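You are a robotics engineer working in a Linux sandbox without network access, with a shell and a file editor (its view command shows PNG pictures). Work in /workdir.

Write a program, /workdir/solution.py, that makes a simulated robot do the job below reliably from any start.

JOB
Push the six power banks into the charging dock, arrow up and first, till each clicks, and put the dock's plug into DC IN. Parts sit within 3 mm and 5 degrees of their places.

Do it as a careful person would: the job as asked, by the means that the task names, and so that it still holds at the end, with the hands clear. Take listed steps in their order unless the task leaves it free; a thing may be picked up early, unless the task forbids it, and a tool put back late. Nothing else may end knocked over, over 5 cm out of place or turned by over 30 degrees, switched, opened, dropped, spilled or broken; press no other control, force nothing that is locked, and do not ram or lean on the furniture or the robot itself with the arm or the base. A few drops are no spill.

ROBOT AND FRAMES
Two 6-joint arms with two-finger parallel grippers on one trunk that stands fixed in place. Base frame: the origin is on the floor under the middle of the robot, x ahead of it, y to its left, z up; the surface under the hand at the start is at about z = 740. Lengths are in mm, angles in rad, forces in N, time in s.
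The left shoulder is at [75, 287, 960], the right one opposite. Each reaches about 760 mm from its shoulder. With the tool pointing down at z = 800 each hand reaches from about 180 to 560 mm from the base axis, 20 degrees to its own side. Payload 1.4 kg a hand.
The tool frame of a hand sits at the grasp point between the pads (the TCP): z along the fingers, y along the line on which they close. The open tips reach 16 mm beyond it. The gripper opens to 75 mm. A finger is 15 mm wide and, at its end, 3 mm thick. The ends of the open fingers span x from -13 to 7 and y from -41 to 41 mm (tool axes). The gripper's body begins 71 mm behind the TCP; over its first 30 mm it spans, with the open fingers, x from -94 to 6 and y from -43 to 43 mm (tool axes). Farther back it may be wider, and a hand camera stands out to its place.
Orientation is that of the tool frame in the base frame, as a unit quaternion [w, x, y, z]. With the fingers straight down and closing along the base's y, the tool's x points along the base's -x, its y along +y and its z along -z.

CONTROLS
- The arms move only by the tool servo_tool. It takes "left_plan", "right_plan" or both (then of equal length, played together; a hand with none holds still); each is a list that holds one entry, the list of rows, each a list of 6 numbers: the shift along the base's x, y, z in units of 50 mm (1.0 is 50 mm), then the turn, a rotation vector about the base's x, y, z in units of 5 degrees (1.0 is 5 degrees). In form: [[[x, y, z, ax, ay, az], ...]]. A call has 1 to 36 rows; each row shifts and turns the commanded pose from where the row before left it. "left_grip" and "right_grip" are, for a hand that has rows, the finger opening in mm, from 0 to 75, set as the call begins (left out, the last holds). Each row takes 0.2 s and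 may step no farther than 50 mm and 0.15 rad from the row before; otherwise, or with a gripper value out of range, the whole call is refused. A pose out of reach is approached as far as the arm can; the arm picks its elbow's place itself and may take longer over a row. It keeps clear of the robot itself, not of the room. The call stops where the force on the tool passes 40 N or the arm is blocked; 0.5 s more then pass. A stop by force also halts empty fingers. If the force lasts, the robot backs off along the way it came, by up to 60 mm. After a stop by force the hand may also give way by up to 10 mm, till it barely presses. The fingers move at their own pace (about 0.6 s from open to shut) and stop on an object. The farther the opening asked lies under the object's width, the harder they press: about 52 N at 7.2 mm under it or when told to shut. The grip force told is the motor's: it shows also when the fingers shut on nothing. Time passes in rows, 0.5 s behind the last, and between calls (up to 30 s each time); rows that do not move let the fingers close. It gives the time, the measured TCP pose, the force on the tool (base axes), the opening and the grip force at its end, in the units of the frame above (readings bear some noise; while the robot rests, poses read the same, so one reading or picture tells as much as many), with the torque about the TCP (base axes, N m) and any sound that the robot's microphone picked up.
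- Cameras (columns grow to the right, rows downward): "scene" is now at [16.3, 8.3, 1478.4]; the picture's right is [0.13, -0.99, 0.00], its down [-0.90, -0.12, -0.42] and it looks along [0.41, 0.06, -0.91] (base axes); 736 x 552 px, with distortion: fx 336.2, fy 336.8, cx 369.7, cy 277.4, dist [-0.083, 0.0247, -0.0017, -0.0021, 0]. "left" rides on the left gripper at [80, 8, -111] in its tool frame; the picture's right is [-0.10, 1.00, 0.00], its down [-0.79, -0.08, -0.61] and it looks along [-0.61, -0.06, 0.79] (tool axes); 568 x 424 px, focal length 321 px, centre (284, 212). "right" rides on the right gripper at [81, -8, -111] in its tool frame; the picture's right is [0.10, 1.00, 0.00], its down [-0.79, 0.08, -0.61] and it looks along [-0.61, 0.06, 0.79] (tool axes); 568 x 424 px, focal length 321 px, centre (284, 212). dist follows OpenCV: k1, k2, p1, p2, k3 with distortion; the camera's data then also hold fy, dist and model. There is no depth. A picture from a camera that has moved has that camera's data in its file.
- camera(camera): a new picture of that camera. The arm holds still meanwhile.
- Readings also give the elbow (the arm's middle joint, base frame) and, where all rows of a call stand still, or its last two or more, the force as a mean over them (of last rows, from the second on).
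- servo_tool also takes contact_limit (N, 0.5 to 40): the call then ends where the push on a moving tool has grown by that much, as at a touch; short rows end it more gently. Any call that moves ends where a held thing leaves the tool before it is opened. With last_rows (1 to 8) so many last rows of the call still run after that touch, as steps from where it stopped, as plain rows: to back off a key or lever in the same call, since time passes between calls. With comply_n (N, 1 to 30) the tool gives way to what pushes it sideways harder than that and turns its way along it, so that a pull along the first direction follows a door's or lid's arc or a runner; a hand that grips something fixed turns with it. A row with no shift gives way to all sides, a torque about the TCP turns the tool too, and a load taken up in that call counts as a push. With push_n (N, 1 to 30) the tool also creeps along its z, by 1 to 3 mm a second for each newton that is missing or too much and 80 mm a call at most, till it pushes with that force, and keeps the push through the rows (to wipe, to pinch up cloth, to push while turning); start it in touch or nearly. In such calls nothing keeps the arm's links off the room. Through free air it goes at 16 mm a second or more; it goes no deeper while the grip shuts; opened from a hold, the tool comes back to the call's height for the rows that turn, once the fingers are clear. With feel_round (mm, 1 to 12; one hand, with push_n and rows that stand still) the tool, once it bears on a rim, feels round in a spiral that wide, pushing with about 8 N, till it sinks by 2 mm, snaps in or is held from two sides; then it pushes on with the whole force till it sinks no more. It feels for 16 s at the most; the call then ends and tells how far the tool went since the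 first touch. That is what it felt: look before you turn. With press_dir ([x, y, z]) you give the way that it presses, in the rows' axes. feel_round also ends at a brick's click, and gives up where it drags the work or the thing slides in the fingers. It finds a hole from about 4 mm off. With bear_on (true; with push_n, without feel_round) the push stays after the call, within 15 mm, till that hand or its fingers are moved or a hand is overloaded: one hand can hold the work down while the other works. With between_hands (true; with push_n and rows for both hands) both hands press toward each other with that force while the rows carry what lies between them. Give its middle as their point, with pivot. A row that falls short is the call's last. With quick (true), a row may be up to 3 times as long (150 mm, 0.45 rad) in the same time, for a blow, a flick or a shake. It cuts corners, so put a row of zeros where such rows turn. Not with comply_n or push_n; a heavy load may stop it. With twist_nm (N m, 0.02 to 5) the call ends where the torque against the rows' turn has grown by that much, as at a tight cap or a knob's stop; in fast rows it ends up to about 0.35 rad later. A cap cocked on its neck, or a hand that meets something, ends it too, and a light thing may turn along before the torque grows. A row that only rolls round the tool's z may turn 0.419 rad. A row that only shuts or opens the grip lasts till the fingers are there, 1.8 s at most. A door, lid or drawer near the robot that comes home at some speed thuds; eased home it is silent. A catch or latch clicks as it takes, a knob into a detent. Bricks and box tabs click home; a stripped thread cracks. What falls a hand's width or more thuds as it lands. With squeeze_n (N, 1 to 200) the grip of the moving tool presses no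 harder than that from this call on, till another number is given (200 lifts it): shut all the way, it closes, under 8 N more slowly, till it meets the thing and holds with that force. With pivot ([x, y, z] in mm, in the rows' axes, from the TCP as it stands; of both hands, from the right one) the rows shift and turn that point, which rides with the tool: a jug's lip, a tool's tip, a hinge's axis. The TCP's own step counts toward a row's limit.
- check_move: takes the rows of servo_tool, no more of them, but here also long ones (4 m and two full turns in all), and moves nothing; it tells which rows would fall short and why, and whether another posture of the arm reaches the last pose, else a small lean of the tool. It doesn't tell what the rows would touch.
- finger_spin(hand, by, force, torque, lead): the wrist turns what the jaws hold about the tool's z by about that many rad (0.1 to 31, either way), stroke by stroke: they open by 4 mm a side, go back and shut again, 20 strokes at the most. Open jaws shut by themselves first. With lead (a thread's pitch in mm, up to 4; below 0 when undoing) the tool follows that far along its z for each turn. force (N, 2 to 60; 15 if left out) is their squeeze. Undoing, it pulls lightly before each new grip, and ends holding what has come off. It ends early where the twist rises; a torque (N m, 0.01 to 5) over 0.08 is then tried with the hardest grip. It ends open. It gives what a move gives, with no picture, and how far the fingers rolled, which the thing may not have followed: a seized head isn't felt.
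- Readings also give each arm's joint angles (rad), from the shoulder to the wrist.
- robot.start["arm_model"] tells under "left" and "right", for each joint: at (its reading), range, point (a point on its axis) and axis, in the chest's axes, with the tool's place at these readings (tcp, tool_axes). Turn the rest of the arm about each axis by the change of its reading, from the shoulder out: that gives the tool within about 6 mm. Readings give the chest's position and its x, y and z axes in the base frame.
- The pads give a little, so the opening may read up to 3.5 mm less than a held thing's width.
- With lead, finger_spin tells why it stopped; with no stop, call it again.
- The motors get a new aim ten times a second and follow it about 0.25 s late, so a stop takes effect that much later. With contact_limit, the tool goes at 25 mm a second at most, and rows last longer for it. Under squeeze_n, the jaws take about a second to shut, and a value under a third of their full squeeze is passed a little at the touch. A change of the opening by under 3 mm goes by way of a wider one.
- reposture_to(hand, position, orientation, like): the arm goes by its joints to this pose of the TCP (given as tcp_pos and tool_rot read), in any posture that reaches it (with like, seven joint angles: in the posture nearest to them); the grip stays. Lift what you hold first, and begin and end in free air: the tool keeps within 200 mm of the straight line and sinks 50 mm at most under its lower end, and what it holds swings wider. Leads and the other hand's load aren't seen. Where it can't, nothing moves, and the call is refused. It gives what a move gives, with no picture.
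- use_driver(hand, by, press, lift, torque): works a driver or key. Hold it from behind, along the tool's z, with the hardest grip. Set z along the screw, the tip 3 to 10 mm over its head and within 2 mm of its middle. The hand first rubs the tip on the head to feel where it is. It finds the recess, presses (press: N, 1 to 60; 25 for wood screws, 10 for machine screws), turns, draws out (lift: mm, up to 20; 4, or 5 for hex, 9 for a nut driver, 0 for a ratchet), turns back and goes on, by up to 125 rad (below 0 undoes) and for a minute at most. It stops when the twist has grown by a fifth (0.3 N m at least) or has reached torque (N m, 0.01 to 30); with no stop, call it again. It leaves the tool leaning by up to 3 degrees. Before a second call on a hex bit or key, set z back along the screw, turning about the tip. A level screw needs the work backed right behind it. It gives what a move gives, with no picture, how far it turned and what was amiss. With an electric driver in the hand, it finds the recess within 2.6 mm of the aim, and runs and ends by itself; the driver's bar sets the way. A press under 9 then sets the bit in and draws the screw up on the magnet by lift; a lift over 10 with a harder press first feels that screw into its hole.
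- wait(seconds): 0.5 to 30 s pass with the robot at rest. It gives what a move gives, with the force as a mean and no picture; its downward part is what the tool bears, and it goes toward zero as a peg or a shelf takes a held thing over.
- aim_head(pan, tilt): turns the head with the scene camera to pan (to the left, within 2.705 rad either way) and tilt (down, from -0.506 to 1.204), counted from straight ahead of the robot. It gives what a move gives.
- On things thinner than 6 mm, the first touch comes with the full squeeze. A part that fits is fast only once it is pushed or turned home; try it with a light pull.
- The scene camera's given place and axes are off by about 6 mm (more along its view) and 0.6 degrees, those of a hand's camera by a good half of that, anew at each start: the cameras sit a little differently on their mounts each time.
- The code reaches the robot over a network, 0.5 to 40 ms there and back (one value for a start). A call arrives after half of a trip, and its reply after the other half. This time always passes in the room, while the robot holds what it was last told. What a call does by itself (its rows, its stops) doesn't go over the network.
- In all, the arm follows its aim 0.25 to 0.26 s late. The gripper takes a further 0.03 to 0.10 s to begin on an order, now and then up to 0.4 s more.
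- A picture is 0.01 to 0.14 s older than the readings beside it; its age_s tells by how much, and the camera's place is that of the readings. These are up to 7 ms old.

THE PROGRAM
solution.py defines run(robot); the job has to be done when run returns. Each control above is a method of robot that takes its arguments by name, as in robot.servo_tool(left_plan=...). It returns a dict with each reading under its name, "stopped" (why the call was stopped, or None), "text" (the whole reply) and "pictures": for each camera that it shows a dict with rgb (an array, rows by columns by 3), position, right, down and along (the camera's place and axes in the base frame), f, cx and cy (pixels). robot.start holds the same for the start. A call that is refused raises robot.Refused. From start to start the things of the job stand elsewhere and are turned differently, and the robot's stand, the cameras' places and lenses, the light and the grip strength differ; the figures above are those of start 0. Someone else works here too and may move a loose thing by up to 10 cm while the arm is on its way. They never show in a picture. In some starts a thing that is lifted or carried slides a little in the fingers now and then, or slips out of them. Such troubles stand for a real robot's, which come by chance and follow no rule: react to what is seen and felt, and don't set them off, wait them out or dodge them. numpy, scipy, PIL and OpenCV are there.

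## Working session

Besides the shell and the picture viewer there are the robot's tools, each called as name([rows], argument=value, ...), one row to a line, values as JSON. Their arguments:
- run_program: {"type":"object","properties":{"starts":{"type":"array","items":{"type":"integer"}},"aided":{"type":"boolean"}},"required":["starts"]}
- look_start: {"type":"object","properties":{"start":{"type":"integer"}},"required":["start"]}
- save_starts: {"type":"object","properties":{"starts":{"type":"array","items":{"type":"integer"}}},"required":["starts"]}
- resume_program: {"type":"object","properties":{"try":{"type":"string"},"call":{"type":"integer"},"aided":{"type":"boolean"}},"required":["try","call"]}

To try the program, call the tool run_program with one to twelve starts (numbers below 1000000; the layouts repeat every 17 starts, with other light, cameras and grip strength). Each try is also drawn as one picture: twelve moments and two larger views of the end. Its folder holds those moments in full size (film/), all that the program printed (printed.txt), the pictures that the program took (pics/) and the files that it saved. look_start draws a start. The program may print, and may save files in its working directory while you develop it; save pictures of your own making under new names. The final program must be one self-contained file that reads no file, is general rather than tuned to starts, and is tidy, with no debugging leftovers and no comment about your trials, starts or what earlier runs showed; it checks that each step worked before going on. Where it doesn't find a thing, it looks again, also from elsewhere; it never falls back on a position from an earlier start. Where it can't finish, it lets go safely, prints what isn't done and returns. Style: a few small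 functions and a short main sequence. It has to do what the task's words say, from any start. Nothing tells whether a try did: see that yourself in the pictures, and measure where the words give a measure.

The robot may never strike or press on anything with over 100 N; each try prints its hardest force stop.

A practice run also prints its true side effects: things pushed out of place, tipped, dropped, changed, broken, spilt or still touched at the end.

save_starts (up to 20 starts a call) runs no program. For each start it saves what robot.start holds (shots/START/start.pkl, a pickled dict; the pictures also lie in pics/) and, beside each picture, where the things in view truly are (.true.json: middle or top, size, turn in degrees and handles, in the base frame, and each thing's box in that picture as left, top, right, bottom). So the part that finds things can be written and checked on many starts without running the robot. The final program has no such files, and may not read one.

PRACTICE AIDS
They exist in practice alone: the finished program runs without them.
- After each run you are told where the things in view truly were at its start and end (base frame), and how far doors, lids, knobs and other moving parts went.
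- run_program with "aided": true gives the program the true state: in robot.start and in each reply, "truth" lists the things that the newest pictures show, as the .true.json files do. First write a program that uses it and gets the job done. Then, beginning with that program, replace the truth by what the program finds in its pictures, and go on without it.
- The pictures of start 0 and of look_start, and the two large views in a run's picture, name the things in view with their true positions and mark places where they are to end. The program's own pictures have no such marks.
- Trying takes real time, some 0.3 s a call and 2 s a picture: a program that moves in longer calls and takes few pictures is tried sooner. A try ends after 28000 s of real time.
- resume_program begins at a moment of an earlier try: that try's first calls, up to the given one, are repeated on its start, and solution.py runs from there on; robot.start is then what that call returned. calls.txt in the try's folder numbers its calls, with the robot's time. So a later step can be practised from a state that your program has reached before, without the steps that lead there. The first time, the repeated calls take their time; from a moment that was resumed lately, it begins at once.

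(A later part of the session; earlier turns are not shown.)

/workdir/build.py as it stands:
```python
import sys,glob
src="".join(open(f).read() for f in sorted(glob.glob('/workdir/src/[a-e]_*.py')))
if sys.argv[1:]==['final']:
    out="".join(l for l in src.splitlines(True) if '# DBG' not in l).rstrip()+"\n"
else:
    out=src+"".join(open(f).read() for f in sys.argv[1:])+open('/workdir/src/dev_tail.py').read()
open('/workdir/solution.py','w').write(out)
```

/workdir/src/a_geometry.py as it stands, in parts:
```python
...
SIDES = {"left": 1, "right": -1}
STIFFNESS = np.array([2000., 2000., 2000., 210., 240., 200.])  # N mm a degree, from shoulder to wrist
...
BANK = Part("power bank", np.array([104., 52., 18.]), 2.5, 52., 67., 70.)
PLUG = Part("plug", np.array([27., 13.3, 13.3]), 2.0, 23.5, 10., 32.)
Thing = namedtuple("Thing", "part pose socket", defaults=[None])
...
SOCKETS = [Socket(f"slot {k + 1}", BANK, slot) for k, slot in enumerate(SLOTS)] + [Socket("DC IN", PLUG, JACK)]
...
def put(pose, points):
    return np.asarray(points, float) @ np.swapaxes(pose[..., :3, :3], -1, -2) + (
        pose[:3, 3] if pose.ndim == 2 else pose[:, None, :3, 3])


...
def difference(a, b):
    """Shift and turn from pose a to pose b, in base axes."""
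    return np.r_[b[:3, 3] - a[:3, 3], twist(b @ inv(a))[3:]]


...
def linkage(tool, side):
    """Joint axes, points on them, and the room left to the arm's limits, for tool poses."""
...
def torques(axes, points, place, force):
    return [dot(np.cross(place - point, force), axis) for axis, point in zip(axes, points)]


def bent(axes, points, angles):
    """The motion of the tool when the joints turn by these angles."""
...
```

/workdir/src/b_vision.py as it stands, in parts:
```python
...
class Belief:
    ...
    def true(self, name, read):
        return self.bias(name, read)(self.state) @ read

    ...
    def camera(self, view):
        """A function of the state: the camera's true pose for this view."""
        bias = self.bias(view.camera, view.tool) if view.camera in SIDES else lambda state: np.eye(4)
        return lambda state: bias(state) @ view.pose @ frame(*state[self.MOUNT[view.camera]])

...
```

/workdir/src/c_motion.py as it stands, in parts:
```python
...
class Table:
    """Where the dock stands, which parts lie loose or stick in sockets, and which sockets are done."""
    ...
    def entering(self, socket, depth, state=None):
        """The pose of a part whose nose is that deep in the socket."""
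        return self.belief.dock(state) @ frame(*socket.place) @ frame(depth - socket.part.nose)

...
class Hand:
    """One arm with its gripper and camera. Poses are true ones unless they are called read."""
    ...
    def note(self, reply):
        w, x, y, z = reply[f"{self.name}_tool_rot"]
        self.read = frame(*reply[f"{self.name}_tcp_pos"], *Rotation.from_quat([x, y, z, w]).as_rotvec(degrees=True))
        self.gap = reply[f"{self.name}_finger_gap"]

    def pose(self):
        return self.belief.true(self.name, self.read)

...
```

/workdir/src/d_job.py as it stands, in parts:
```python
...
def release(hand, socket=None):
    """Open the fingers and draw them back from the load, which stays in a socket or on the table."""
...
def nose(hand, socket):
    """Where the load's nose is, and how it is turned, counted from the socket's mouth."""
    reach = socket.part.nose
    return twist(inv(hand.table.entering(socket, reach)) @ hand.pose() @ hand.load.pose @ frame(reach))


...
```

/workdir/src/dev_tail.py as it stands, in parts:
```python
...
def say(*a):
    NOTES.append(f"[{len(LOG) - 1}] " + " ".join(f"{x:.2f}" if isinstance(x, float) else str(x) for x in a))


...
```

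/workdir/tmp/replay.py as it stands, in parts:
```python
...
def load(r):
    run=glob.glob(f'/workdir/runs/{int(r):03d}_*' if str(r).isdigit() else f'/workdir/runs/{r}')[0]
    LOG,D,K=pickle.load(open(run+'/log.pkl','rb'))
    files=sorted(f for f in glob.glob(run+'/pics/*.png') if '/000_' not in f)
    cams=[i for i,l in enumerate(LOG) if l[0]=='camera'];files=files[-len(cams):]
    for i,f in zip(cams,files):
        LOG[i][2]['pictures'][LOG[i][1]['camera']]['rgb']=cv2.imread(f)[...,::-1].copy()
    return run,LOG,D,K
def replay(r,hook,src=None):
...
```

```bash
cd /workdir && ls runs | tail -8 && cat tmp/zm.py && cat tmp/calls.py && cat tmp/nt.sh && tmp/nt.sh '013_start6' | tail -40
```

```text
008_start6
009_start6
010_start6
011_start6
012_start13
012_start6
013_start10
013_start6
# python tmp/zm.py run scale call:x0,y0,x1,y1 ...   (upright coords)
import sys,pickle,glob,cv2,numpy as np
sys.path.insert(0,'/workdir/tmp');from zoom import zoom
run=glob.glob(f'/workdir/runs/{int(sys.argv[1]):03d}_*' if sys.argv[1].isdigit() else f'/workdir/runs/{sys.argv[1]}')[0]
LOG,D,K=pickle.load(open(run+'/log.pkl','rb'));ims=[]
files=sorted(f for f in glob.glob(run+'/pics/*.png') if '/000_' not in f)
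cams=[i for i,l in enumerate(LOG) if l[0]=='camera'];files=files[-len(cams):]
for a in sys.argv[3:]:
    c,b=a.split(':');f=files[cams.index(int(c))];ims.append(zoom(f,*map(int,b.split(',')),int(sys.argv[2]),flip='scene' not in f,gam=.5))
H=max(i.shape[0] for i in ims)
cv2.imwrite('/workdir/tmp/a.png',np.hstack([np.pad(i,((0,H-i.shape[0]),(0,0),(0,0))) for i in ims]))
import sys,pickle,glob,numpy as np
np.set_printoptions(precision=1,suppress=True,linewidth=200)
run=glob.glob(f'/workdir/runs/{int(sys.argv[1]):03d}_*' if sys.argv[1].isdigit() else f'/workdir/runs/{sys.argv[1]}')[0]
LOG,D,K=pickle.load(open(run+'/log.pkl','rb'));last=LOG[0][2]
for i,(n,k,r) in enumerate(LOG):
    if int(sys.argv[2])<=i<=int(sys.argv[3]) and n=='servo_tool':
        h='left' if 'left_plan' in k else 'right';R=np.array(k[h+'_plan'][0])
        print(i,h[0],len(R),'ask',R.sum(0)*[50,50,50,5,5,5],'got',np.array(r[h+'_tcp_pos'])-last[h+'_tcp_pos'],'at',r[h+'_tcp_pos'],'F',r[h+'_ft_force'],'gap',r[h+'_finger_gap'],{a:b for a,b in k.items() if 'plan' not in a},(r['stopped'] or '')[:70],'t',r['time'])
    if 'time' in r: last=r
#!/bin/bash
# nt.sh RUNGLOB [grep pattern]
for d in /workdir/runs/$1*; do echo "== $d"; sed -e 's/np.True_/T/g;s/np.False_/F/g;s/True/T/g;s/False/F/g;s/np.float64//g;s/stopped in row.*as much as was asked.*/contact/;s/  */ /g;s/\[ /[/g;s/ \]/]/g' $d/notes.txt | grep -E "${2:-.}" | cut -c1-${3:-170}; done
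[11] survey {'power bank': 6, 'plug': 1} [[397, -79, -67], [381, 94, 66], [336, 242, 35], [390, 377, 0], [544, 413, -15], [579, 288, -10], [466, -217, -5]]
[13] lying 0.79 [-2.48 -1.91 0.15 0. -0. 2.55]
[15] lying 0.79 [-0.61 -0.73 -0.17 -0.01 0.01 -0.36]
[17] down [-1.06 0.08 1.07 0. 0.02 -0.15]
[18] gap 12.90
[20] held 0.56 0 [-1.09 -0.28 -0.11 -0.73 -0.07 1.03]
[22] low [-14.4 -3.32 -7.71 -0.03 -0.07 -0.41]
[28] A [[-5.0, -0.2, -1.6], [-6.3, -1.0, -0.6], [-5.6, -0.1, -0.4], [-6.4, 1.4, 1.3], [-4.6, -0.0, -1.0], [-2.6, 0.8, 0.1]]
[34] B [[-5.9, -0.6, -0.1], [-8.0, 0.8, 0.6], [-5.7, -0.8, -0.3], [-5.4, 0.7, 1.6], [-6.7, -1.7, -1.6], [-2.3, 0.1, 0.1]]
[40] C [[-7.6, 1.7, -0.8], [-4.4, -0.5, 1.9], [-6.6, 0.8, -0.8], [-5.8, -1.1, 0.1], [-6.6, -0.2, 0.1], [-2.4, 0.4, 0.4]]
[46] D [[-7.4, 0.0, -0.3], [-3.8, 0.3, -0.2], [-5.7, 0.2, -0.9], [-7.9, 1.2, 0.1], [-4.2, -0.6, 0.3], [-1.6, -0.9, 0.8]]
[52] E [[-7.7, 0.9, -0.5], [-6.6, -1.6, -1.3], [-5.4, 1.5, 0.6], [-5.8, 0.6, -0.3], [-6.6, -1.6, 0.3], [-1.7, 0.1, 0.3]]
[58] F [[-5.0, 1.4, 0.6], [-6.7, -0.8, 1.0], [-5.7, 1.1, -1.0], [-6.5, -0.0, -0.8], [-5.1, -0.7, 1.2], [-2.7, 0.5, 0.4]]
[60] try [-1.99 0.1 0.05] [-2.17 1.02 -0.26]
[62] try [-2.6 -0.02 0.42] [-2.51 0.06 0.53]
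[63] STOP contact
[63] slide (6,) [-0.85 0.42 0.9 0.28 -0.32 0.05] [-1.1, -1.2, 2.9]
[64] [-0.7 -0.19 0.96 0.27 -0.31 -0.08]
[70] try [-2.92 0.44 0.58] [-3.46 0.98 0.47]
[74] STOP contact
[74] slide (6,) [-1.37 -0.43 1.05 0.25 -0.32 -0.21] [0.6, 1.3, 3.6]
[75] [-1.34 -0.17 0.95 0.25 -0.32 -0.13]
[77] try [-1.87 -0.35 1.12] [-1.86 -0.28 1.25]
[80] try [-2.26 -0.06 0.08] [-2.61 0.2 -0.49]
[83] try [-1.93 -0.21 0.16] [-1.74 -0.16 0.73]
[84] slide (6,) [0.96 -0.8 0.61 -0.31 0.73 0.08] [-7.7, -2.3, 6.5]
[85] [0.64 0.06 0.8 -0.27 0.75 0.26]
[88] try [-1.54 0.12 1.13] [-1.46 -0.3 0.95]
[89] STOP contact
[89] slide (6,) [1.16 -0.2 1.43 -0.16 0.64 0.76] [0.0, 0.9, 2.2]
[90] [1.12 -0.08 1.61 -0.17 0.63 0.81]
[91] STOP contact
[91] press 8 [1.19 -0.13 1.64 -0.38 0.89 0.71] [1.7, 1.3, 0.6]
[92] [1.25 0.01 1.62 -0.39 0.86 0.75]
[93] STOP contact
[93] press 14 [2.09 -0.28 1.1 -0.38 0.72 0.36] [1.1, 1.6, 1.2]
[94] [2.05 -0.3 0.81 -0.38 0.75 0.34]
[95] STOP contact
[95] press 20 [2.73 -0.28 2.26 2.91 2.28 0.36] [2.8, 2.8, -3.2]
[96] [1.88 -0.2 1.76 2.84 2.43 0.48]
```

```bash
cd /workdir && ls runs/013_start6 runs/013_start6/pics | head -80; ls shots | head -30; ls start0 start0/pics
```

```text
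runs/013_start6:
calls.txt
film
film.png
log.pkl
notes.txt
pics
printed.txt
solution.py

runs/013_start6/pics:
000_left.json
000_left.png
000_right.json
000_right.png
000_scene.json
000_scene.png
004_scene.json
004_scene.png
007_right.json
007_right.png
009_right.json
009_right.png
014_scene.json
014_scene.png
016_right.json
016_right.png
019_right.json
019_right.png
025_right.json
025_right.png
027_right.json
027_right.png
077_right.json
077_right.png
080_right.json
080_right.png
082_right.json
082_right.png
090_right.json
090_right.png
096_right.json
096_right.png
098_right.json
098_right.png
102_right.json
102_right.png
105_right.json
105_right.png
107_right.json
107_right.png
111_right.json
111_right.png
113_right.json
113_right.png
115_right.json
115_right.png
117_right.json
117_right.png
120_right.json
120_right.png
123_right.json
123_right.png
125_scene.json
125_scene.png
0
1
10
11
12
13
14
15
16
2
3
4
5
6
7
8
9
start0:
pics

start0/pics:
000_left.json
000_left.png
000_right.json
000_right.png
000_scene.json
000_scene.png
```

```bash
cd /workdir && python tmp/zm.py 013_start6 5 62:250,170,320,280 85:250,170,320,280 92:250,170,320,280 96:250,170,320,280 && python tmp/calls.py 013_start6 81 100 && python - <<'E'
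import pickle
LOG,D,K=pickle.load(open('/workdir/runs/013_start6/log.pkl','rb'))
for i in (89,95): print(LOG[i][2]['text'][:900])
E
```

```text
81 r 10 ask [-0.4 -0.2  0.9 -0.3 -0.1  0.1] got [-0.7  0.8  1.1] at [471.5, -70.6, 812.5] F [-2.1, 0.0, -0.2] gap 12.6 {}  t 164.3
82 r 10 ask [ 0.2 -0.9 -0.2  0.1 -0.2 -0.4] got [ 1.2 -1.  -0.8] at [472.7, -71.6, 811.7] F [-4.6, -1.6, 2.7] gap 12.6 {}  t 166.8
84 r 5 ask [ 7.8 -0.   0.   0.1  0.4  0.1] got [ 2.9 -0.7  0.6] at [475.6, -72.3, 812.3] F [-7.7, -2.3, 6.5] gap 12.6 {'contact_limit': 10}  t 168.7
86 r 11 ask [-3.8  0.1 -0.8  0.3 -0.7 -0.3] got [-2.8  1.3 -2.5] at [472.8, -71.0, 809.8] F [-3.8, -1.3, 0.3] gap 12.6 {}  t 171.7
87 r 10 ask [-1.  -1.1  1.7 -0.7 -0.3 -0.2] got [ 0.3 -0.5  2.1] at [473.1, -71.5, 811.9] F [-3.7, -1.8, 0.6] gap 12.6 {}  t 174.2
89 r 5 ask [ 7.6 -0.2 -0.1  0.5  0.4  0.4] got [ 2.8 -0.7  1.2] at [475.9, -72.2, 813.1] F [0.0, 0.9, 2.2] gap 12.6 {'contact_limit': 10} stopped in row 5 (right hand): the force on the tool changed by as muc t 176.1
91 r 31 ask [ 66.8   7.4  45.9   5.3 -14.8  -5. ] got [0.1 0.1 0.2] at [476.0, -72.1, 813.3] F [1.7, 1.3, 0.6] gap 12.6 {'contact_limit': 8} stopped in row 2 (right hand): the force on the tool changed by as muc t 177.4
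93 r 36 ask [ 77.7   5.   64.4   7.  -18.8  -6.4] got [ 0.8  0.  -0.6] at [476.8, -72.1, 812.7] F [1.1, 1.6, 1.2] gap 12.6 {'contact_limit': 14} stopped in row 4 (right hand): the force on the tool changed by as muc t 179.0
95 r 36 ask [ 71.4   0.8  70.    7.1 -18.5  -6.4] got [ 1.  -0.7  2.5] at [477.8, -72.8, 815.2] F [2.8, 2.8, -3.2] gap 12.6 {'contact_limit': 20} stopped in row 27 (right hand): the force on the tool changed by as mu t 185.2
97 r 4 ask [ 0.  0.  0.  0.  0. -0.] got [-0.4  0.3 -0.4] at [477.4, -72.5, 814.8] F [0.3, 0.3, -0.9] gap 26.6 {'right_grip': 26.3}  t 187.9
98 r 5 ask [-10.7  -0.7  32.6   0.    0.   -0. ] got [-6.2 -1.6 34.9] at [471.2, -74.1, 849.7] F [0.3, -0.5, -1.1] gap 26.6 {}  t 189.5
100 r 19 ask [-300.  -445.8  171.5   10.    36.3  -36.1] got [-301.  -447.   172.3] at [170.2, -521.1, 1022.0] F [-1.2, 2.7, -2.9] gap 74.6 {'right_grip': 75.0}  t 194.2
time: 176.1
left_tcp_pos: [170.8, 521.2, 1019.3]
left_tool_rot: [-0.003, -0.341, 0.94, -0.002]
left_ft_force: [-0.1, -0.8, -0.2]
left_moment: [0.01, -0.04, 0.0]
left_finger_gap: 75.0
left_gripper_force: 0.1
left_joint angles: [-1.044, 0.077, 0.0, 1.59, 1.482, 1.571, -0.349]
left_elbow: [80.1, 334.7, 1226.7]
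right_tcp_pos: [475.9, -72.2, 813.1]
right_tool_rot: [0.324, 0.015, 0.946, 0.009]
right_ft_force: [0.0, 0.9, 2.2]
right_moment: [-0.06, 0.03, 0.01]
right_finger_gap: 12.6
right_gripper_force: 53.9
right_joint angles: [0.572, 0.597, 0.0, 1.826, 0.14, 1.904, 0.506]
right_elbow: [202.8, -209.7, 1177.4]
right joints allow a turn about the tool's z of: [1.571, -2.618]
chest position: [0.1, 0.0, 960.0]
chest axes: [[1.0, 0.0, 0.0], [0.0, 1.0, 0.0], [0.0, 0.0, 1.0]]
head pan, tilt: [0.136, 1.028]
stopped in row 5 (right hand): the force on the tool changed by as much as was asked; the comman
time: 185.2
left_tcp_pos: [170.8, 521.2, 1019.3]
left_tool_rot: [-0.003, -0.341, 0.94, -0.002]
left_ft_force: [0.2, 0.7, -0.5]
left_moment: [-0.03, 0.01, -0.01]
left_finger_gap: 75.0
left_gripper_force: 0.1
left_joint angles: [-1.044, 0.077, 0.0, 1.59, 1.482, 1.571, -0.349]
left_elbow: [80.1, 334.7, 1226.7]
right_tcp_pos: [477.8, -72.8, 815.2]
right_tool_rot: [0.31, 0.027, 0.95, 0.033]
right_ft_force: [2.8, 2.8, -3.2]
right_moment: [0.06, 0.14, 0.05]
right_finger_gap: 12.6
right_gripper_force: 53.4
right_joint angles: [0.548, 0.592, 0.0, 1.82, 0.148, 1.843, 0.524]
right_elbow: [200.5, -213.2, 1181.8]
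right joints allow a turn about the tool's z of: [1.571, -2.618]
chest position: [0.2, 0.0, 960.0]
chest axes: [[1.0, 0.0, -0.0001], [0.0, 1.0, 0.0], [0.0001, 0.0, 1.0]]
head pan, tilt: [0.136, 1.028]
stopped in row 27 (right hand): the force on the tool changed by as much as was asked; the 
```

View /workdir/tmp/a.png

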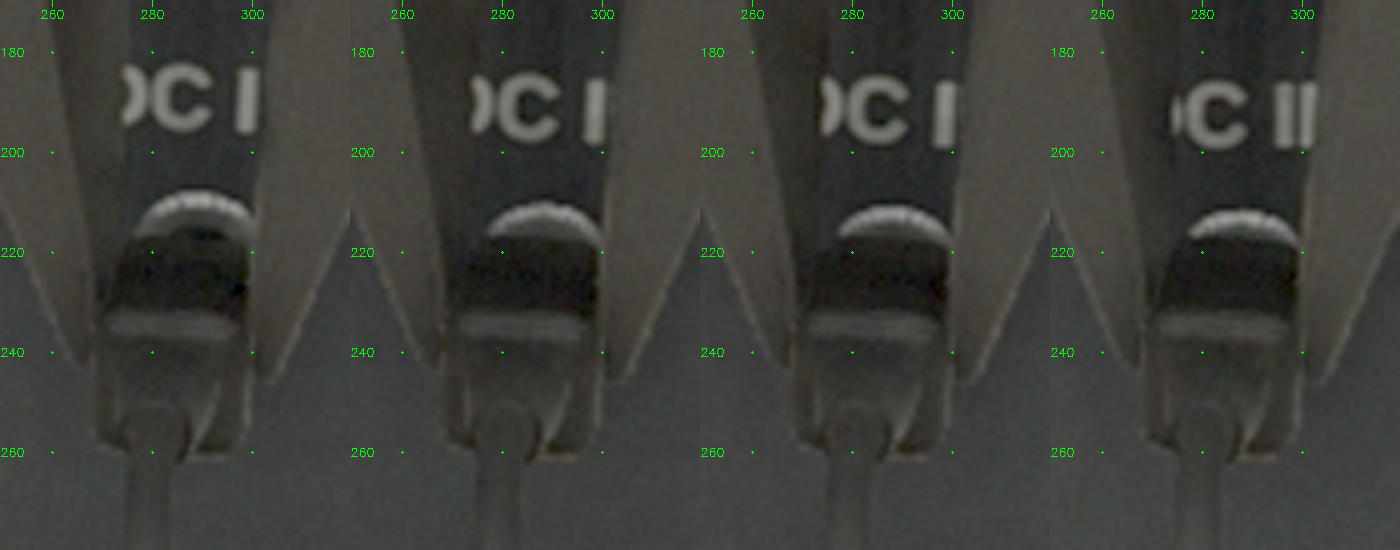

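```bash
cd /workdir && python tmp/zm.py 013_start6 7 99:220,200,350,320 22:240,130,330,270 && ls runs/013_start6/film && cat runs/013_start6/printed.txt | tail -20
```

```text
00_0s.png
01_13s.png
02_24s.png
03_44s.png
04_57s.png
05_78s.png
06_92s.png
07_113s.png
08_129s.png
09_152s.png
10_172s.png
11_194s.png
```

View /workdir/tmp/a.png

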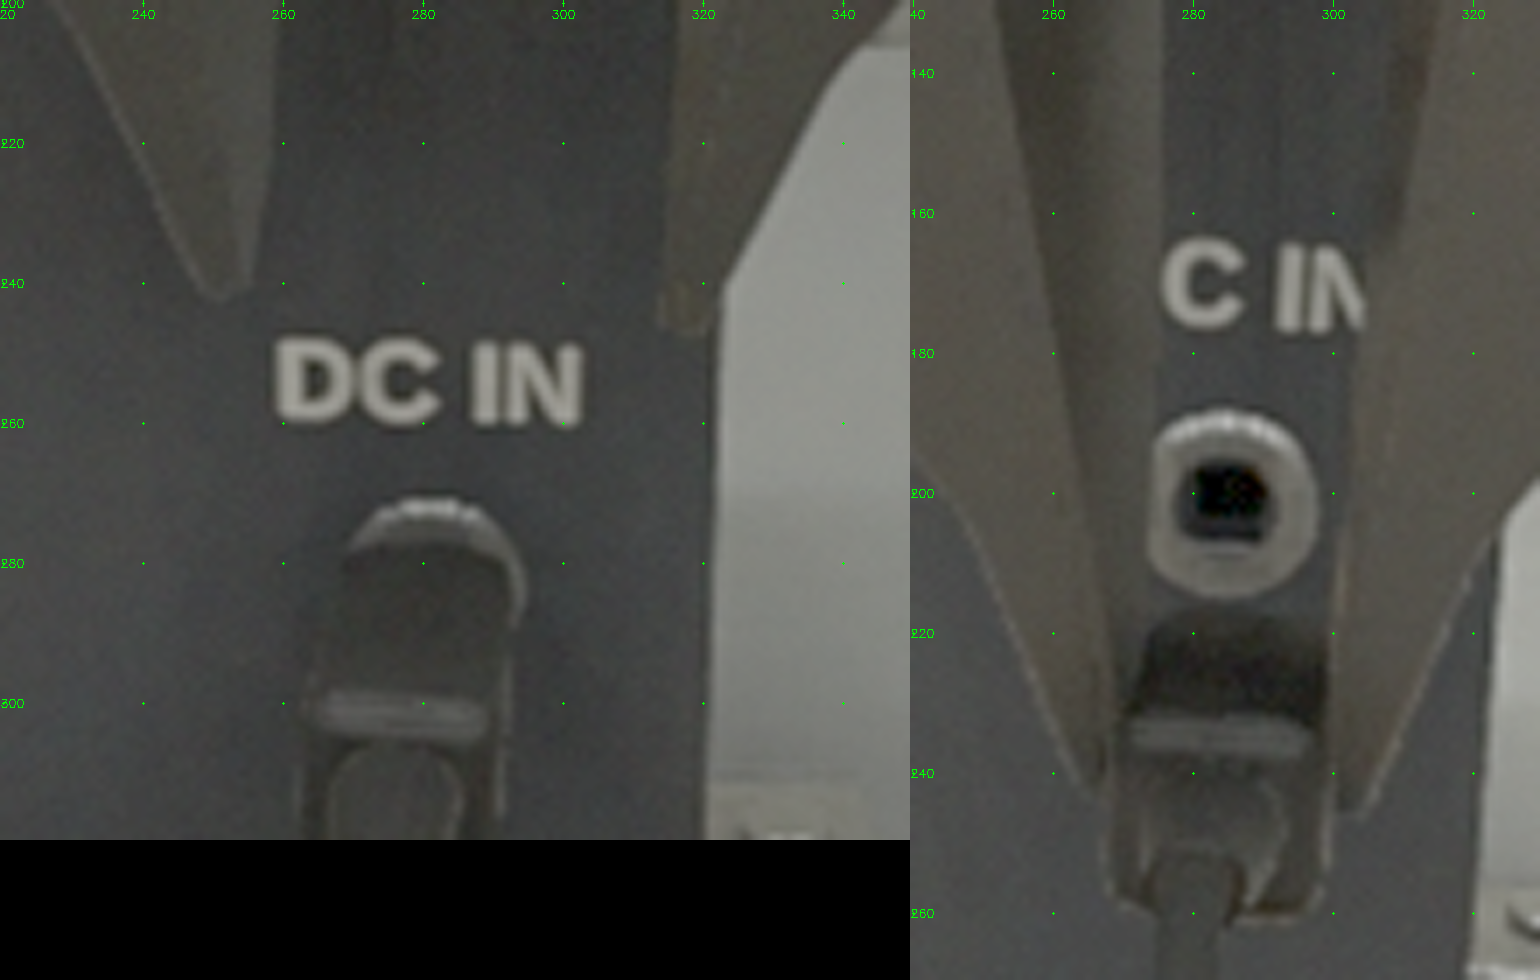

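View /workdir/runs/013_start6/film.png

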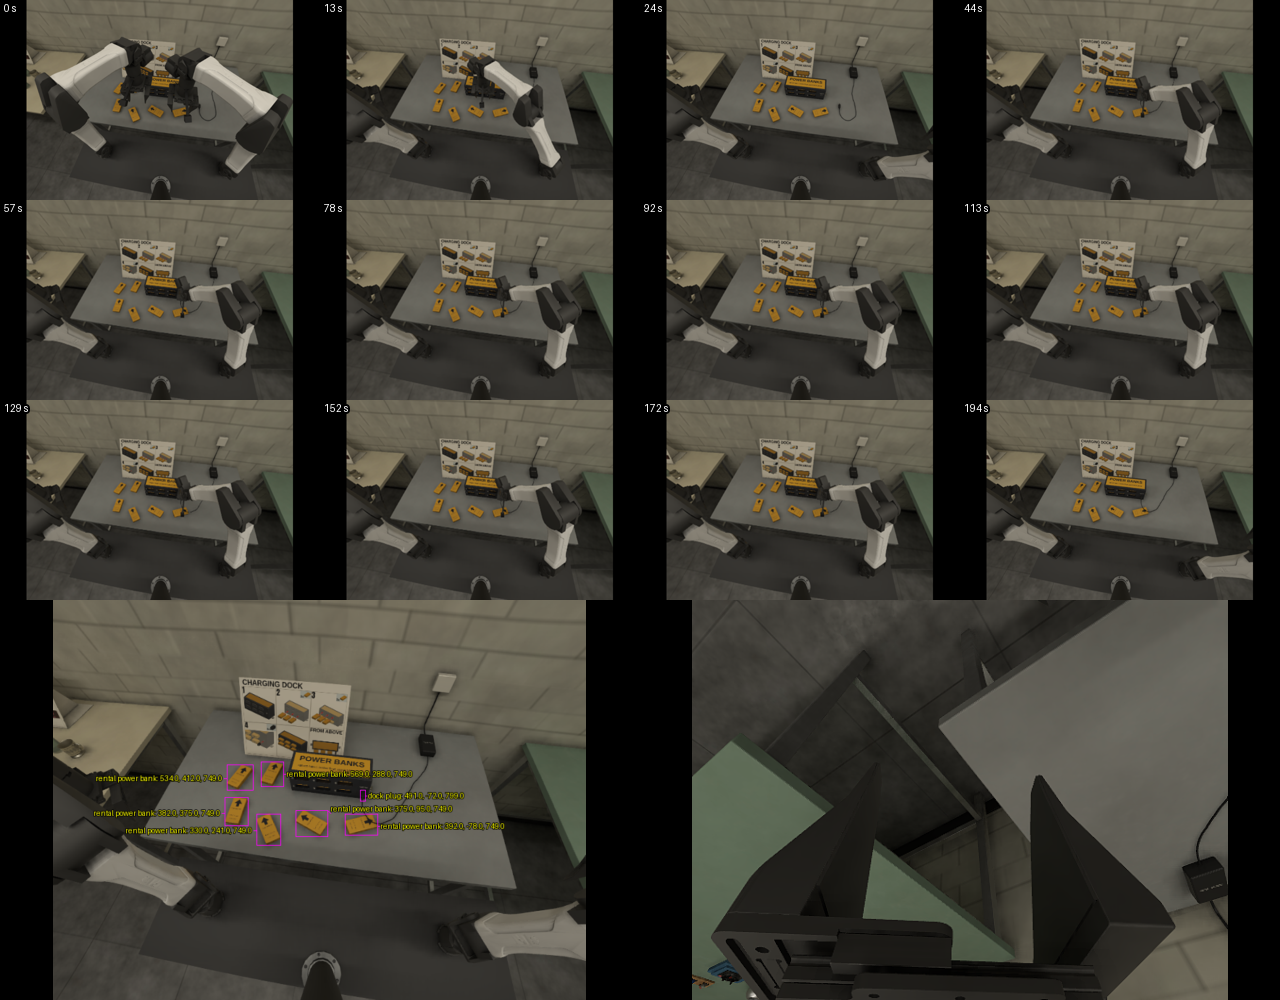

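```bash
cd /workdir && python - <<'E'
import json,glob
for s in (6,0,1):
    f=glob.glob(f'shots/{s}/pics/*scene*.true.json')[0]
    d=json.load(open(f))
    for t in (d if isinstance(d,list) else d.get('things',d)):
        if 'bank' not in str(t): print(s,t)
E
python tmp/zm.py 013_start6 6 13:200,150,400,380 15:200,150,400,380
```

```text
6 {'name': 'dock plug', 'centre': [466.0, -215.0, 747.0], 'size': [14.0, 14.0, 38.0], 'yaw': -92.0, 'tilt': 90, 'foot_top_z': [740.0, 754.0], 'box': [474, 285, 481, 301]}
0 {'name': 'dock plug', 'centre': [365.0, -269.0, 747.0], 'size': [14.0, 14.0, 38.0], 'yaw': -89.0, 'tilt': 90, 'foot_top_z': [740.0, 754.0], 'box': [504, 280, 512, 300]}
0 {'name': 'dock cord', 'centre': [415.0, -390.0, 743.0], 'corners': [[660.0, -450.0, 750.0], [308.0, -273.0, 745.0], [265.0, -347.0, 742.0], [660.0, -450.0, 750.0]], 'top_z': 750.0, 'box': [507, 194, 571, 335]}
0 {'name': 'dock leaflet', 'centre': [654.0, -20.0, 873.0], 'size': [420.0, 193.0, 265.0], 'yaw': -81.0, 'tilt': 0, 'foot_top_z': [740.0, 1005.0], 'box': [357, 75, 509, 208]}
1 {'name': 'dock plug', 'centre': [657.0, 108.0, 747.0], 'size': [14.0, 14.0, 38.0], 'yaw': -49.0, 'tilt': 90, 'foot_top_z': [740.0, 754.0], 'box': [472, 216, 482, 233]}
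```

View /workdir/tmp/a.png

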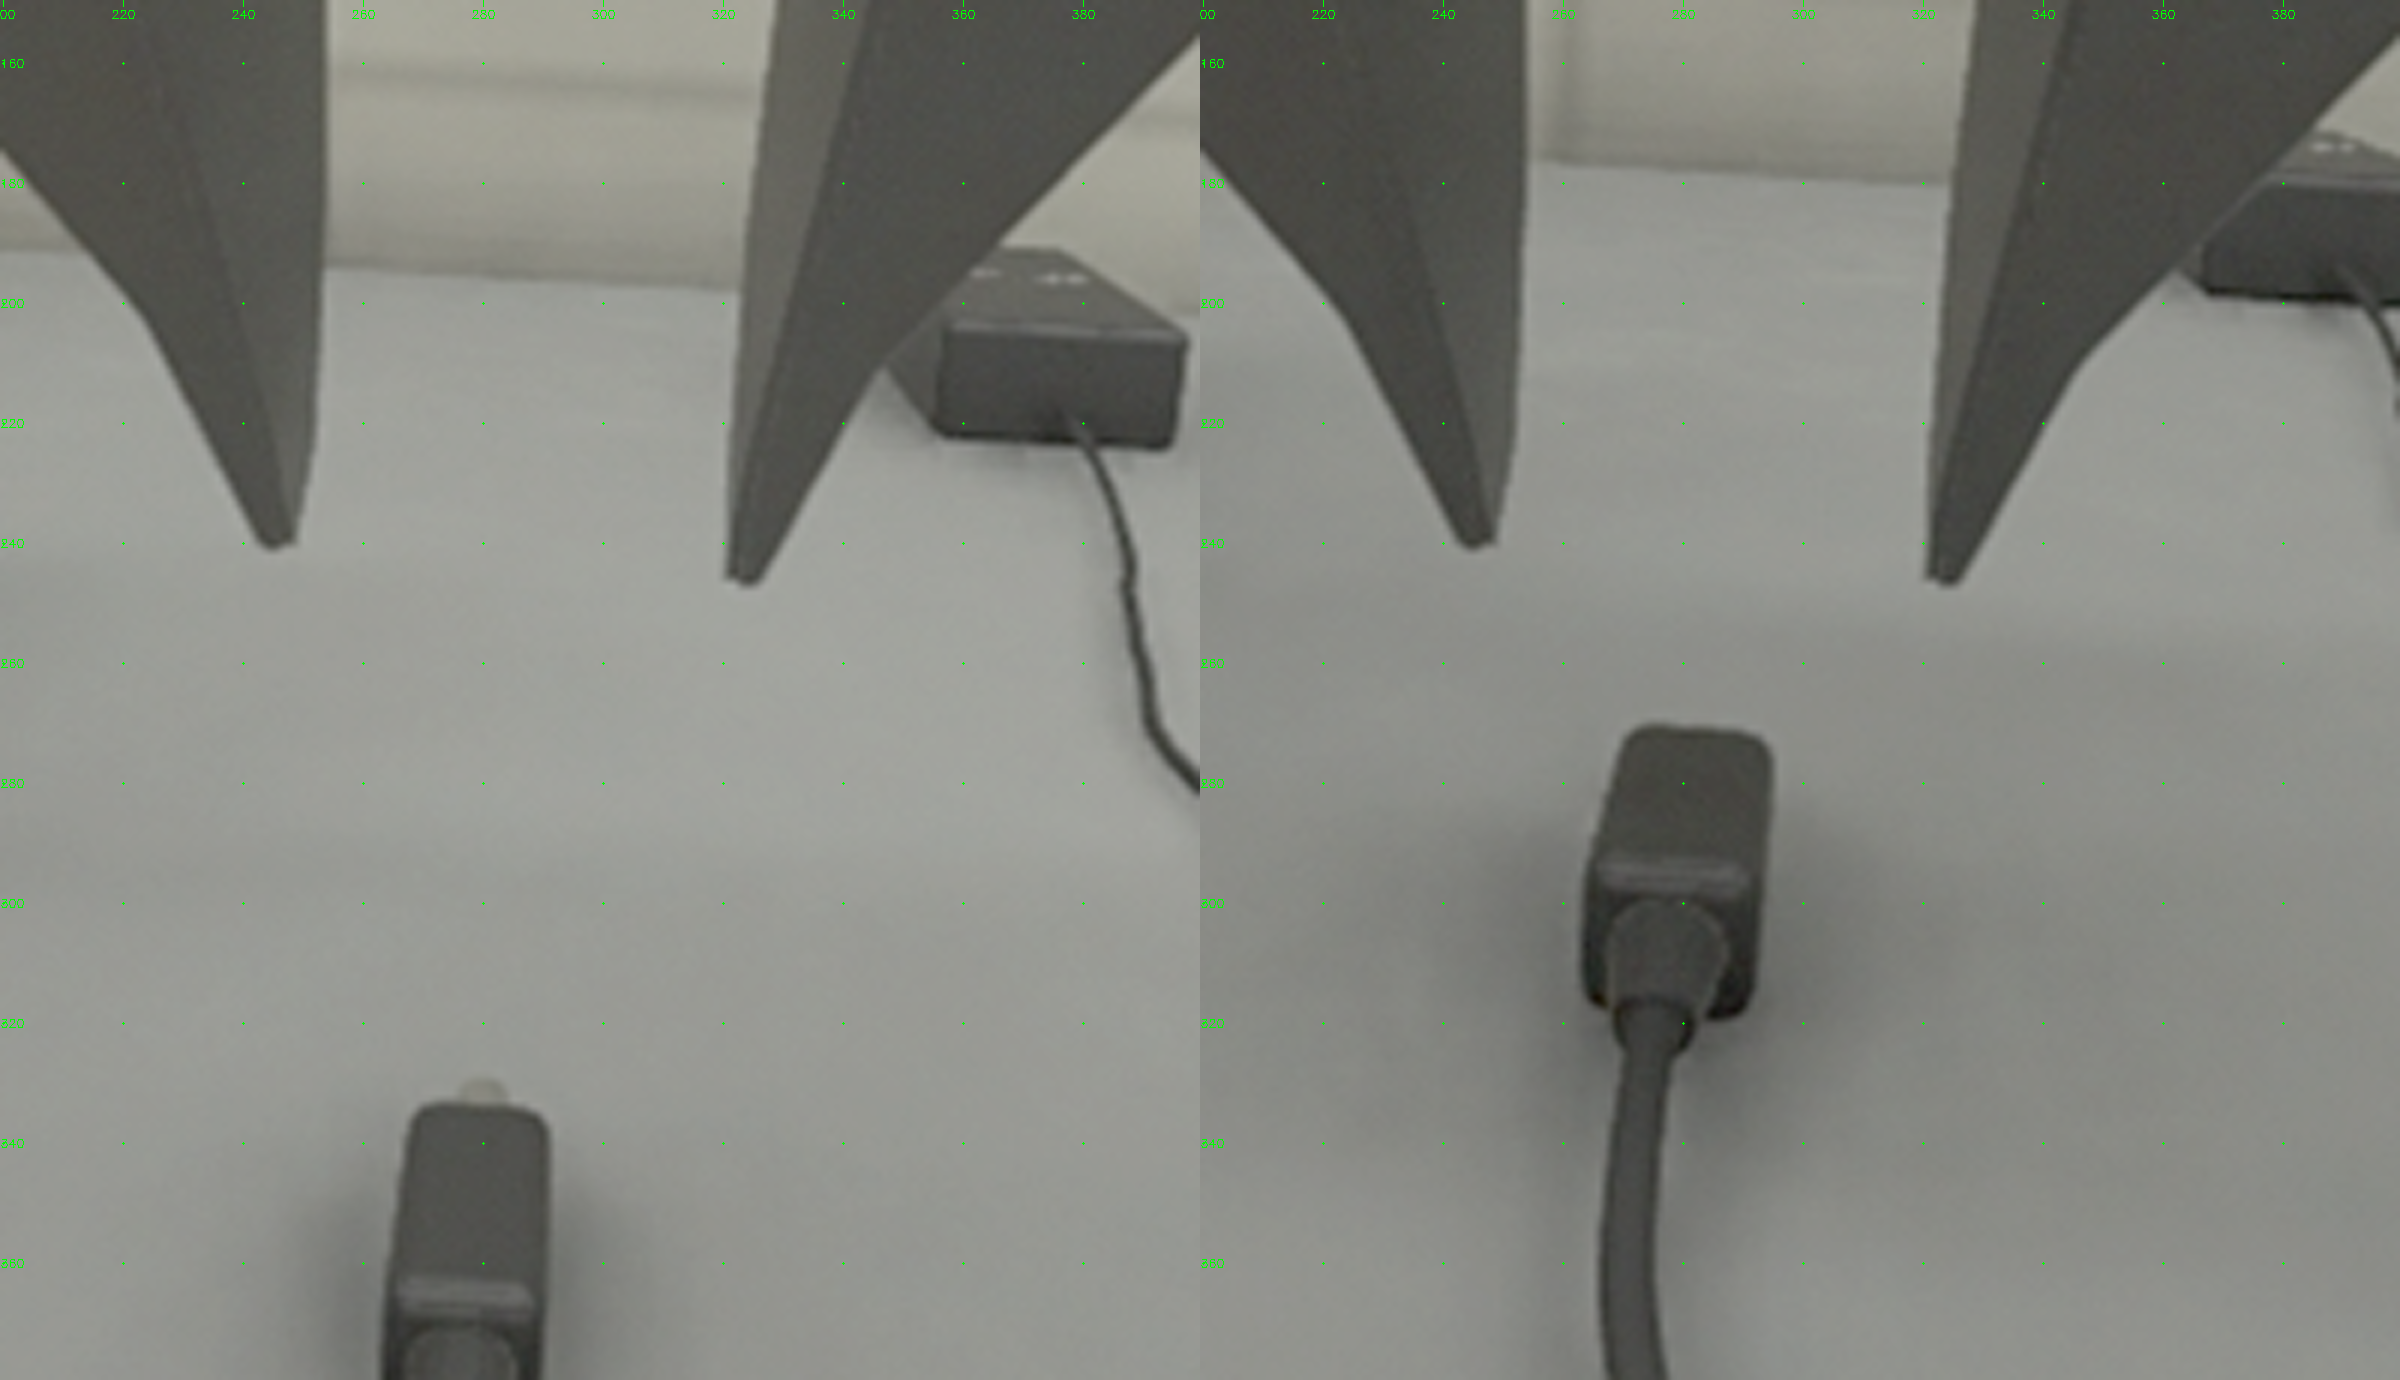

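```bash
cd /workdir && cat tmp/replay.py tmp/cap.py; sed -n 105,116p runs/013_start6/calls.txt | cut -c1-200; tail -5 runs/013_start6/calls.txt | cut -c1-200; ls tmp/*.py
```

```text
# g=replay(RUN, stop_call) -> runs that run's solution.py against its log, returns (globals, frames' locals)
import sys,pickle,glob,cv2,numpy as np,copy
np.set_printoptions(precision=2,suppress=True,linewidth=200)
class Halt(BaseException): pass
def load(r):
    run=glob.glob(f'/workdir/runs/{int(r):03d}_*' if str(r).isdigit() else f'/workdir/runs/{r}')[0]
    LOG,D,K=pickle.load(open(run+'/log.pkl','rb'))
    files=sorted(f for f in glob.glob(run+'/pics/*.png') if '/000_' not in f)
    cams=[i for i,l in enumerate(LOG) if l[0]=='camera'];files=files[-len(cams):]
    for i,f in zip(cams,files):
        LOG[i][2]['pictures'][LOG[i][1]['camera']]['rgb']=cv2.imread(f)[...,::-1].copy()
    return run,LOG,D,K
def replay(r,hook,src=None):
    run,LOG,D,K=load(r);g={};exec(open(src or run+'/solution.py').read(),g)
    class R:
        start=LOG[0][2];Refused=type('Refused',(Exception,),{});n=0
        def __getattr__(s,name):
            def call(**k):
                R.n+=1;f=sys._getframe();loc={}
                while f: loc={**f.f_locals,**loc};f=f.f_back
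                if R.n>=len(LOG): raise Halt
                hook(R.n,name,g,loc);assert LOG[R.n][0]==name,(R.n,name);return LOG[R.n][2]
            return call
    try: g['_run'](g['Logged'](R()))
    except Halt: pass
    return g
# python tmp/cap.py RUN... -> RUN/cap.pkl : state before each picture
import sys;sys.path.insert(0,'/workdir/tmp');from replay import *
for r in sys.argv[1:]:
    run,LOG,D,K=load(r);C={}
    def hook(n,name,g,l):
        if name=='camera':
            cam=LOG[n][1]['camera'];t=l['table'];b=t.belief
            H={h.name:dict(read=h.read,gap=h.gap,taught=h.taught,load=h.load and (h.load.part.name,h.load.pose)) for h in l['hands']}
            C[n]=dict(cam=cam,pic=LOG[n][2]['pictures'][cam],state=b.state.copy(),cov=b.cov.copy(),first=b.first_dock,hands=H,
                things=[(x.part.name,x.pose,x.socket and x.socket.name) for x in t.things],socket=l.get('socket') and l['socket'].name)
    replay(r,hook);pickle.dump(C,open(run+'/cap.pkl','wb'));print(run,len(C))
97 187.9 s servo_tool
98 189.5 s servo_tool
99 189.5 s camera
100 194.2 s servo_tool
101 194.2 s camera
tmp/ba.py
tmp/calls.py
tmp/cap.py
tmp/dev1.py
tmp/dev2.py
tmp/dev3.py
tmp/explore_head.py
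tmp/geo0.py
tmp/kin.py
tmp/mont.py
tmp/off.py
tmp/ov.py
tmp/p1.py
tmp/rect.py
tmp/replay.py
tmp/t1.py
tmp/t10.py
tmp/t11.py
tmp/t11b.py
tmp/t12.py
tmp/t13.py
tmp/t14.py
tmp/t15.py
tmp/t16.py
tmp/t17.py
tmp/t18.py
tmp/t19.py
tmp/t2.py
tmp/t3.py
tmp/t4.py
tmp/t5.py
tmp/t6.py
tmp/t7.py
tmp/t8.py
tmp/t9.py
tmp/zm.py
tmp/zoom.py
```

```bash
cd /workdir && cat > tmp/res.py <<'E'
# python tmp/res.py RUN CALL -> tmp/state.py with restore(robot): the state just before call CALL+1
import sys,base64;sys.path.insert(0,'/workdir/tmp');from replay import *
r,N=sys.argv[1],int(sys.argv[2]);S={}
def hook(n,name,g,l):
    if n==N+1:
        t=l['table'];b=t.belief
        S.update(state=b.state.tolist(),cov=b.cov.tolist(),first=b.first_dock.tolist(),done=sorted(t.done),
          hands={h.name:dict(taught=h.taught,clicked=h.clicked,load=h.load and (h.load.part.name,h.load.pose.tolist())) for h in l['hands']},
          things=[(x.part.name,x.pose.tolist(),x.socket and x.socket.name) for x in t.things])
        raise Halt
replay(r,hook)
open('/workdir/tmp/state.py','w').write(f'''
SAVED = {S!r}
def restore(robot):
    S, P = SAVED, {{p.name: p for p in (BANK, PLUG)}}
    table = Table(); b = table.belief
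    b.state, b.cov, b.first_dock = np.array(S['state']), np.array(S['cov']), np.array(S['first'])
    table.done = set(S['done'])
    table.things = [Thing(P[n], np.array(p), next((s for s in SOCKETS if s.name == k), None)) for n, p, k in S['things']]
    hands = [Hand(robot, n, table) for n in SIDES]
    for h in hands:
        H = S['hands'][h.name]; h.taught, h.clicked = H['taught'], H['clicked']
        h.load = H['load'] and Thing(P[H['load'][0]], np.array(H['load'][1]))
    return table, hands
''')
print('ok',S['hands'])
E
python tmp/res.py 013_start6 89 | cut -c1-300
cat > tmp/dev4.py <<'E'
def truth(robot, name='right'):
    r = robot.camera(camera=name)
    return [(t['centre'], t['yaw'], t['tilt']) for t in r.get('truth', []) if 'plug' in t['name']]
def dev_run(robot):
    table, hands = restore(robot); hand = hands[1]; socket = SOCKETS[6]
    say('start', nose(hand, socket), truth(robot))
    seat = table.entering(socket, 3)
    axes, points, _ = linkage(hand.read, hand.side)
    x, y, z = seat[:3, :3].T
    tip = put(seat, [PLUG.nose, 0, 0])
    def off(f): return bent(axes, points, torques(axes, points, tip, f) / STIFFNESS) @ base
    base = hand.read; last = np.zeros(3)
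    def force(*fs):
        nonlocal last
        rows = []
        for f in fs:
            f = f[0] * x + f[1] * y + f[2] * z
            rows.append((difference(off(last), off(f)) / [50, 50, 50, 5, 5, 5]).tolist()); last = f
        r = robot.servo_tool(right_plan=[rows + [[0] * 6] * 3]); hand.note(r)
        say(fs[-1], nose(hand, socket), r['right_ft_force'], r['right_moment'], truth(robot))
        return r
    for f in (4, 8, 12, 16, 20, 24, 28, 32):
        r = force((f - 2, 0, 0), (f, 0, 0))
        if r['stopped'] or hand.clicked: break
        r = force((f, 0, 3), (f, 3, 0), (f, 0, -3), (f, -3, 0), (f, 0, 3), (f, 0, 0))
        if r['stopped'] or r.get('heard'): break
    force(*[(g, 0, 0) for g in np.linspace(f, 0, 8)])
    release(hand, socket); say(truth(robot))
E
python build.py tmp/state.py tmp/dev4.py
```

```text
ok {'left': {'taught': False, 'clicked': False, 'load': None}, 'right': {'taught': True, 'clicked': False, 'load': ('plug', [[-0.7831601775477863, 0.021986340119178605, -0.6214312006581932, -2.485759189857315], [0.018007652354300182, 0.9997574745886789, 0.01267739960536425, -0.2751036019813193], [0.
```

resume_program(try="013_start6", call=89, aided=true)

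```text
start 6: the program ran to its end; ended at 197 s after 20 calls; force stops 1, the hardest at 40 N; side effects: none; picture: runs/014_start6/film.png
truly, at the start (base frame, mm): rental power bank middle [569.0, 288.0, 749.0], turned -101.0 degrees; rental power bank middle [534.0, 412.0, 749.0], turned -107.0 degrees; rental power bank middle [330.0, 241.0, 749.0], turned -55.0 degrees; rental power bank middle [382.0, 375.0, 749.0], turned -90.0 degrees; rental power bank middle [375.0, 95.0, 749.0], turned -24.0 degrees; rental power bank middle [392.0, -78.0, 749.0], turned -157.0 degrees; dock plug middle [466.0, -215.0, 747.0], turned -92.0 degrees
truly, at the end (base frame, mm): rental power bank middle [569.0, 288.0, 749.0], turned -101.0 degrees; rental power bank middle [534.0, 412.0, 749.0], turned -107.0 degrees; rental power bank middle [330.0, 241.0, 749.0], turned -55.0 degrees; rental power bank middle [382.0, 375.0, 749.0], turned -90.0 degrees; rental power bank middle [375.0, 95.0, 749.0], turned -24.0 degrees; rental power bank middle [392.0, -78.0, 749.0], turned -157.0 degrees; dock plug middle [470.0, -69.0, 749.0], turned -73.0 degrees; dock cord middle [530.0, -233.0, 747.0]; dock leaflet middle [753.0, 223.0, 873.0], turned -90.0 degrees
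```

```bash
cd /workdir && tmp/nt.sh 014_start6 . 220; python tmp/calls.py 014_start6 0 30 | cut -c1-200
```

```text
== /workdir/runs/014_start6
[1] start [0.08 0.73 -12.11 -0.6 5.2 2.22] [([486.0, -71.0, 785.0], -88.0, 85)]
[3] (4, 0, 0) [1.87 -0.1 -11.81 -0.77 5.67 2.05] [-10.2, 2.1, 2.5] [0.02, 0.11, -0.01] [([487.0, -71.0, 784.0], -88.0, 84)]
[5] (4, 0, 0) [1.53 -1.55 -13.06 -1.1 5.46 1.93] [-12.8, -2.4, 0.9] [0.05, 0.15, 0.03] [([487.0, -73.0, 783.0], -88.0, 84)]
[7] (8, 0, 0) [3.38 -1.98 -12.2 -1.42 5.68 1.82] [-20.3, -2.8, 0.4] [0.07, 0.09, -0.01] [([487.0, -73.0, 783.0], -88.0, 84)]
[9] (8, 0, 0) [3.31 -1.92 -11.97 -0.81 5.93 2.16] [-11.3, 2.2, 0.3] [0.02, 0.36, 0.04] [([487.0, -73.0, 783.0], -88.0, 83)]
[11] (12, 0, 0) [5.31 -2.62 -11.59 -0.59 5.93 1.87] [-24.9, -1.5, -0.4] [0.03, 0.13, 0.01] [([487.0, -73.0, 783.0], -88.0, 83)]
[13] (12, 0, 0) [4.75 -2.16 -12.31 -0.77 6.15 2.05] [-18.1, -0.3, 1.7] [-0.04, 0.47, 0.01] [([487.0, -73.0, 783.0], -88.0, 83)]
[14] STOP stopped in row 5 (right hand): the arm was blocked; the commanded pose is now the measured one
[15] (16, 0, 0) [-7.17 -5.83 -19.15 -1.42 9.48 2.7] [-2.5, -0.9, -1.4] [-0.02, 0.07, 0.03] [([483.0, -77.0, 781.0], -88.0, 81)]
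[16] STOP stopped in row 8 (right hand): the force on the tool passed its limit at 40 N (the readings are from after the
[17] ((0.0), 0, 0) [-21.14 -4.49 -36.82 -4.15 12.32 2.63] [-3.6, -1.3, 5.6] [0.36, -0.58, 0.06] [([469.0, -79.0, 764.0], -88.0, 78)]
[20] [([470.0, -69.0, 749.0], -73.0, 76)]
2 r 5 ask [20.   3.3 12.2  1.5 -4.5 -1.1] got [ 1.9 -0.7  0.6] at [477.8, -72.8, 803.0] F [-10.2, 2.1, 2.5] gap 12.7 {}  t 178.6
4 r 9 ask [-0.   0.   0.  -0.2 -0.1  0.2] got [-0.4 -1.3 -1.4] at [477.4, -74.1, 801.6] F [-12.8, -2.4, 0.9] gap 12.7 {}  t 181.0
6 r 5 ask [19.3  2.6 13.7  1.5 -4.5 -1.2] got [ 1.9 -0.3  1. ] at [479.3, -74.4, 802.6] F [-20.3, -2.8, 0.4] gap 12.7 {}  t 182.6
8 r 9 ask [ 0.   0.   0.  -0.2 -0.1  0.2] got [ 0.  -0.3  0.4] at [479.3, -74.7, 803.0] F [-11.3, 2.2, 0.3] gap 12.7 {}  t 185.0
10 r 5 ask [18.5  1.8 15.1  1.5 -4.5 -1.3] got [ 2.  -0.6  0.4] at [481.3, -75.3, 803.4] F [-24.9, -1.5, -0.4] gap 12.7 {}  t 186.6
12 r 9 ask [ 0.   0.  -0.  -0.2 -0.1  0.2] got [-0.5  0.4 -0.6] at [480.8, -74.9, 802.8] F [-18.1, -0.3, 1.7] gap 12.7 {}  t 189.0
14 r 5 ask [17.6  1.  16.4  1.5 -4.5 -1.4] got [-11.   -3.8  -4.9] at [469.8, -78.7, 797.9] F [-2.5, -0.9, -1.4] gap 12.7 {} stopped in row 5 (right hand): the arm was blocked; the commanded pose t 19
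16 r 11 ask [-75.4  -8.6 -57.3  -6.   18.    5. ] got [-13.1   2.3 -16.2] at [456.7, -76.4, 781.7] F [-3.6, -1.3, 5.6] gap 12.7 {} stopped in row 8 (right hand): the force on the tool passed its limit
18 r 4 ask [ 0.  0.  0. -0.  0. -0.] got [-0.2 -1.5  0.6] at [456.5, -77.9, 782.3] F [-1.8, -2.0, 3.5] gap 26.5 {'right_grip': 26.3}  t 195.1
19 r 5 ask [-8.1  0.8 34.2  0.   0.  -0. ] got [-9.7  2.8 29.3] at [446.8, -75.1, 811.6] F [-0.1, -0.9, -1.8] gap 26.8 {}  t 196.6
```

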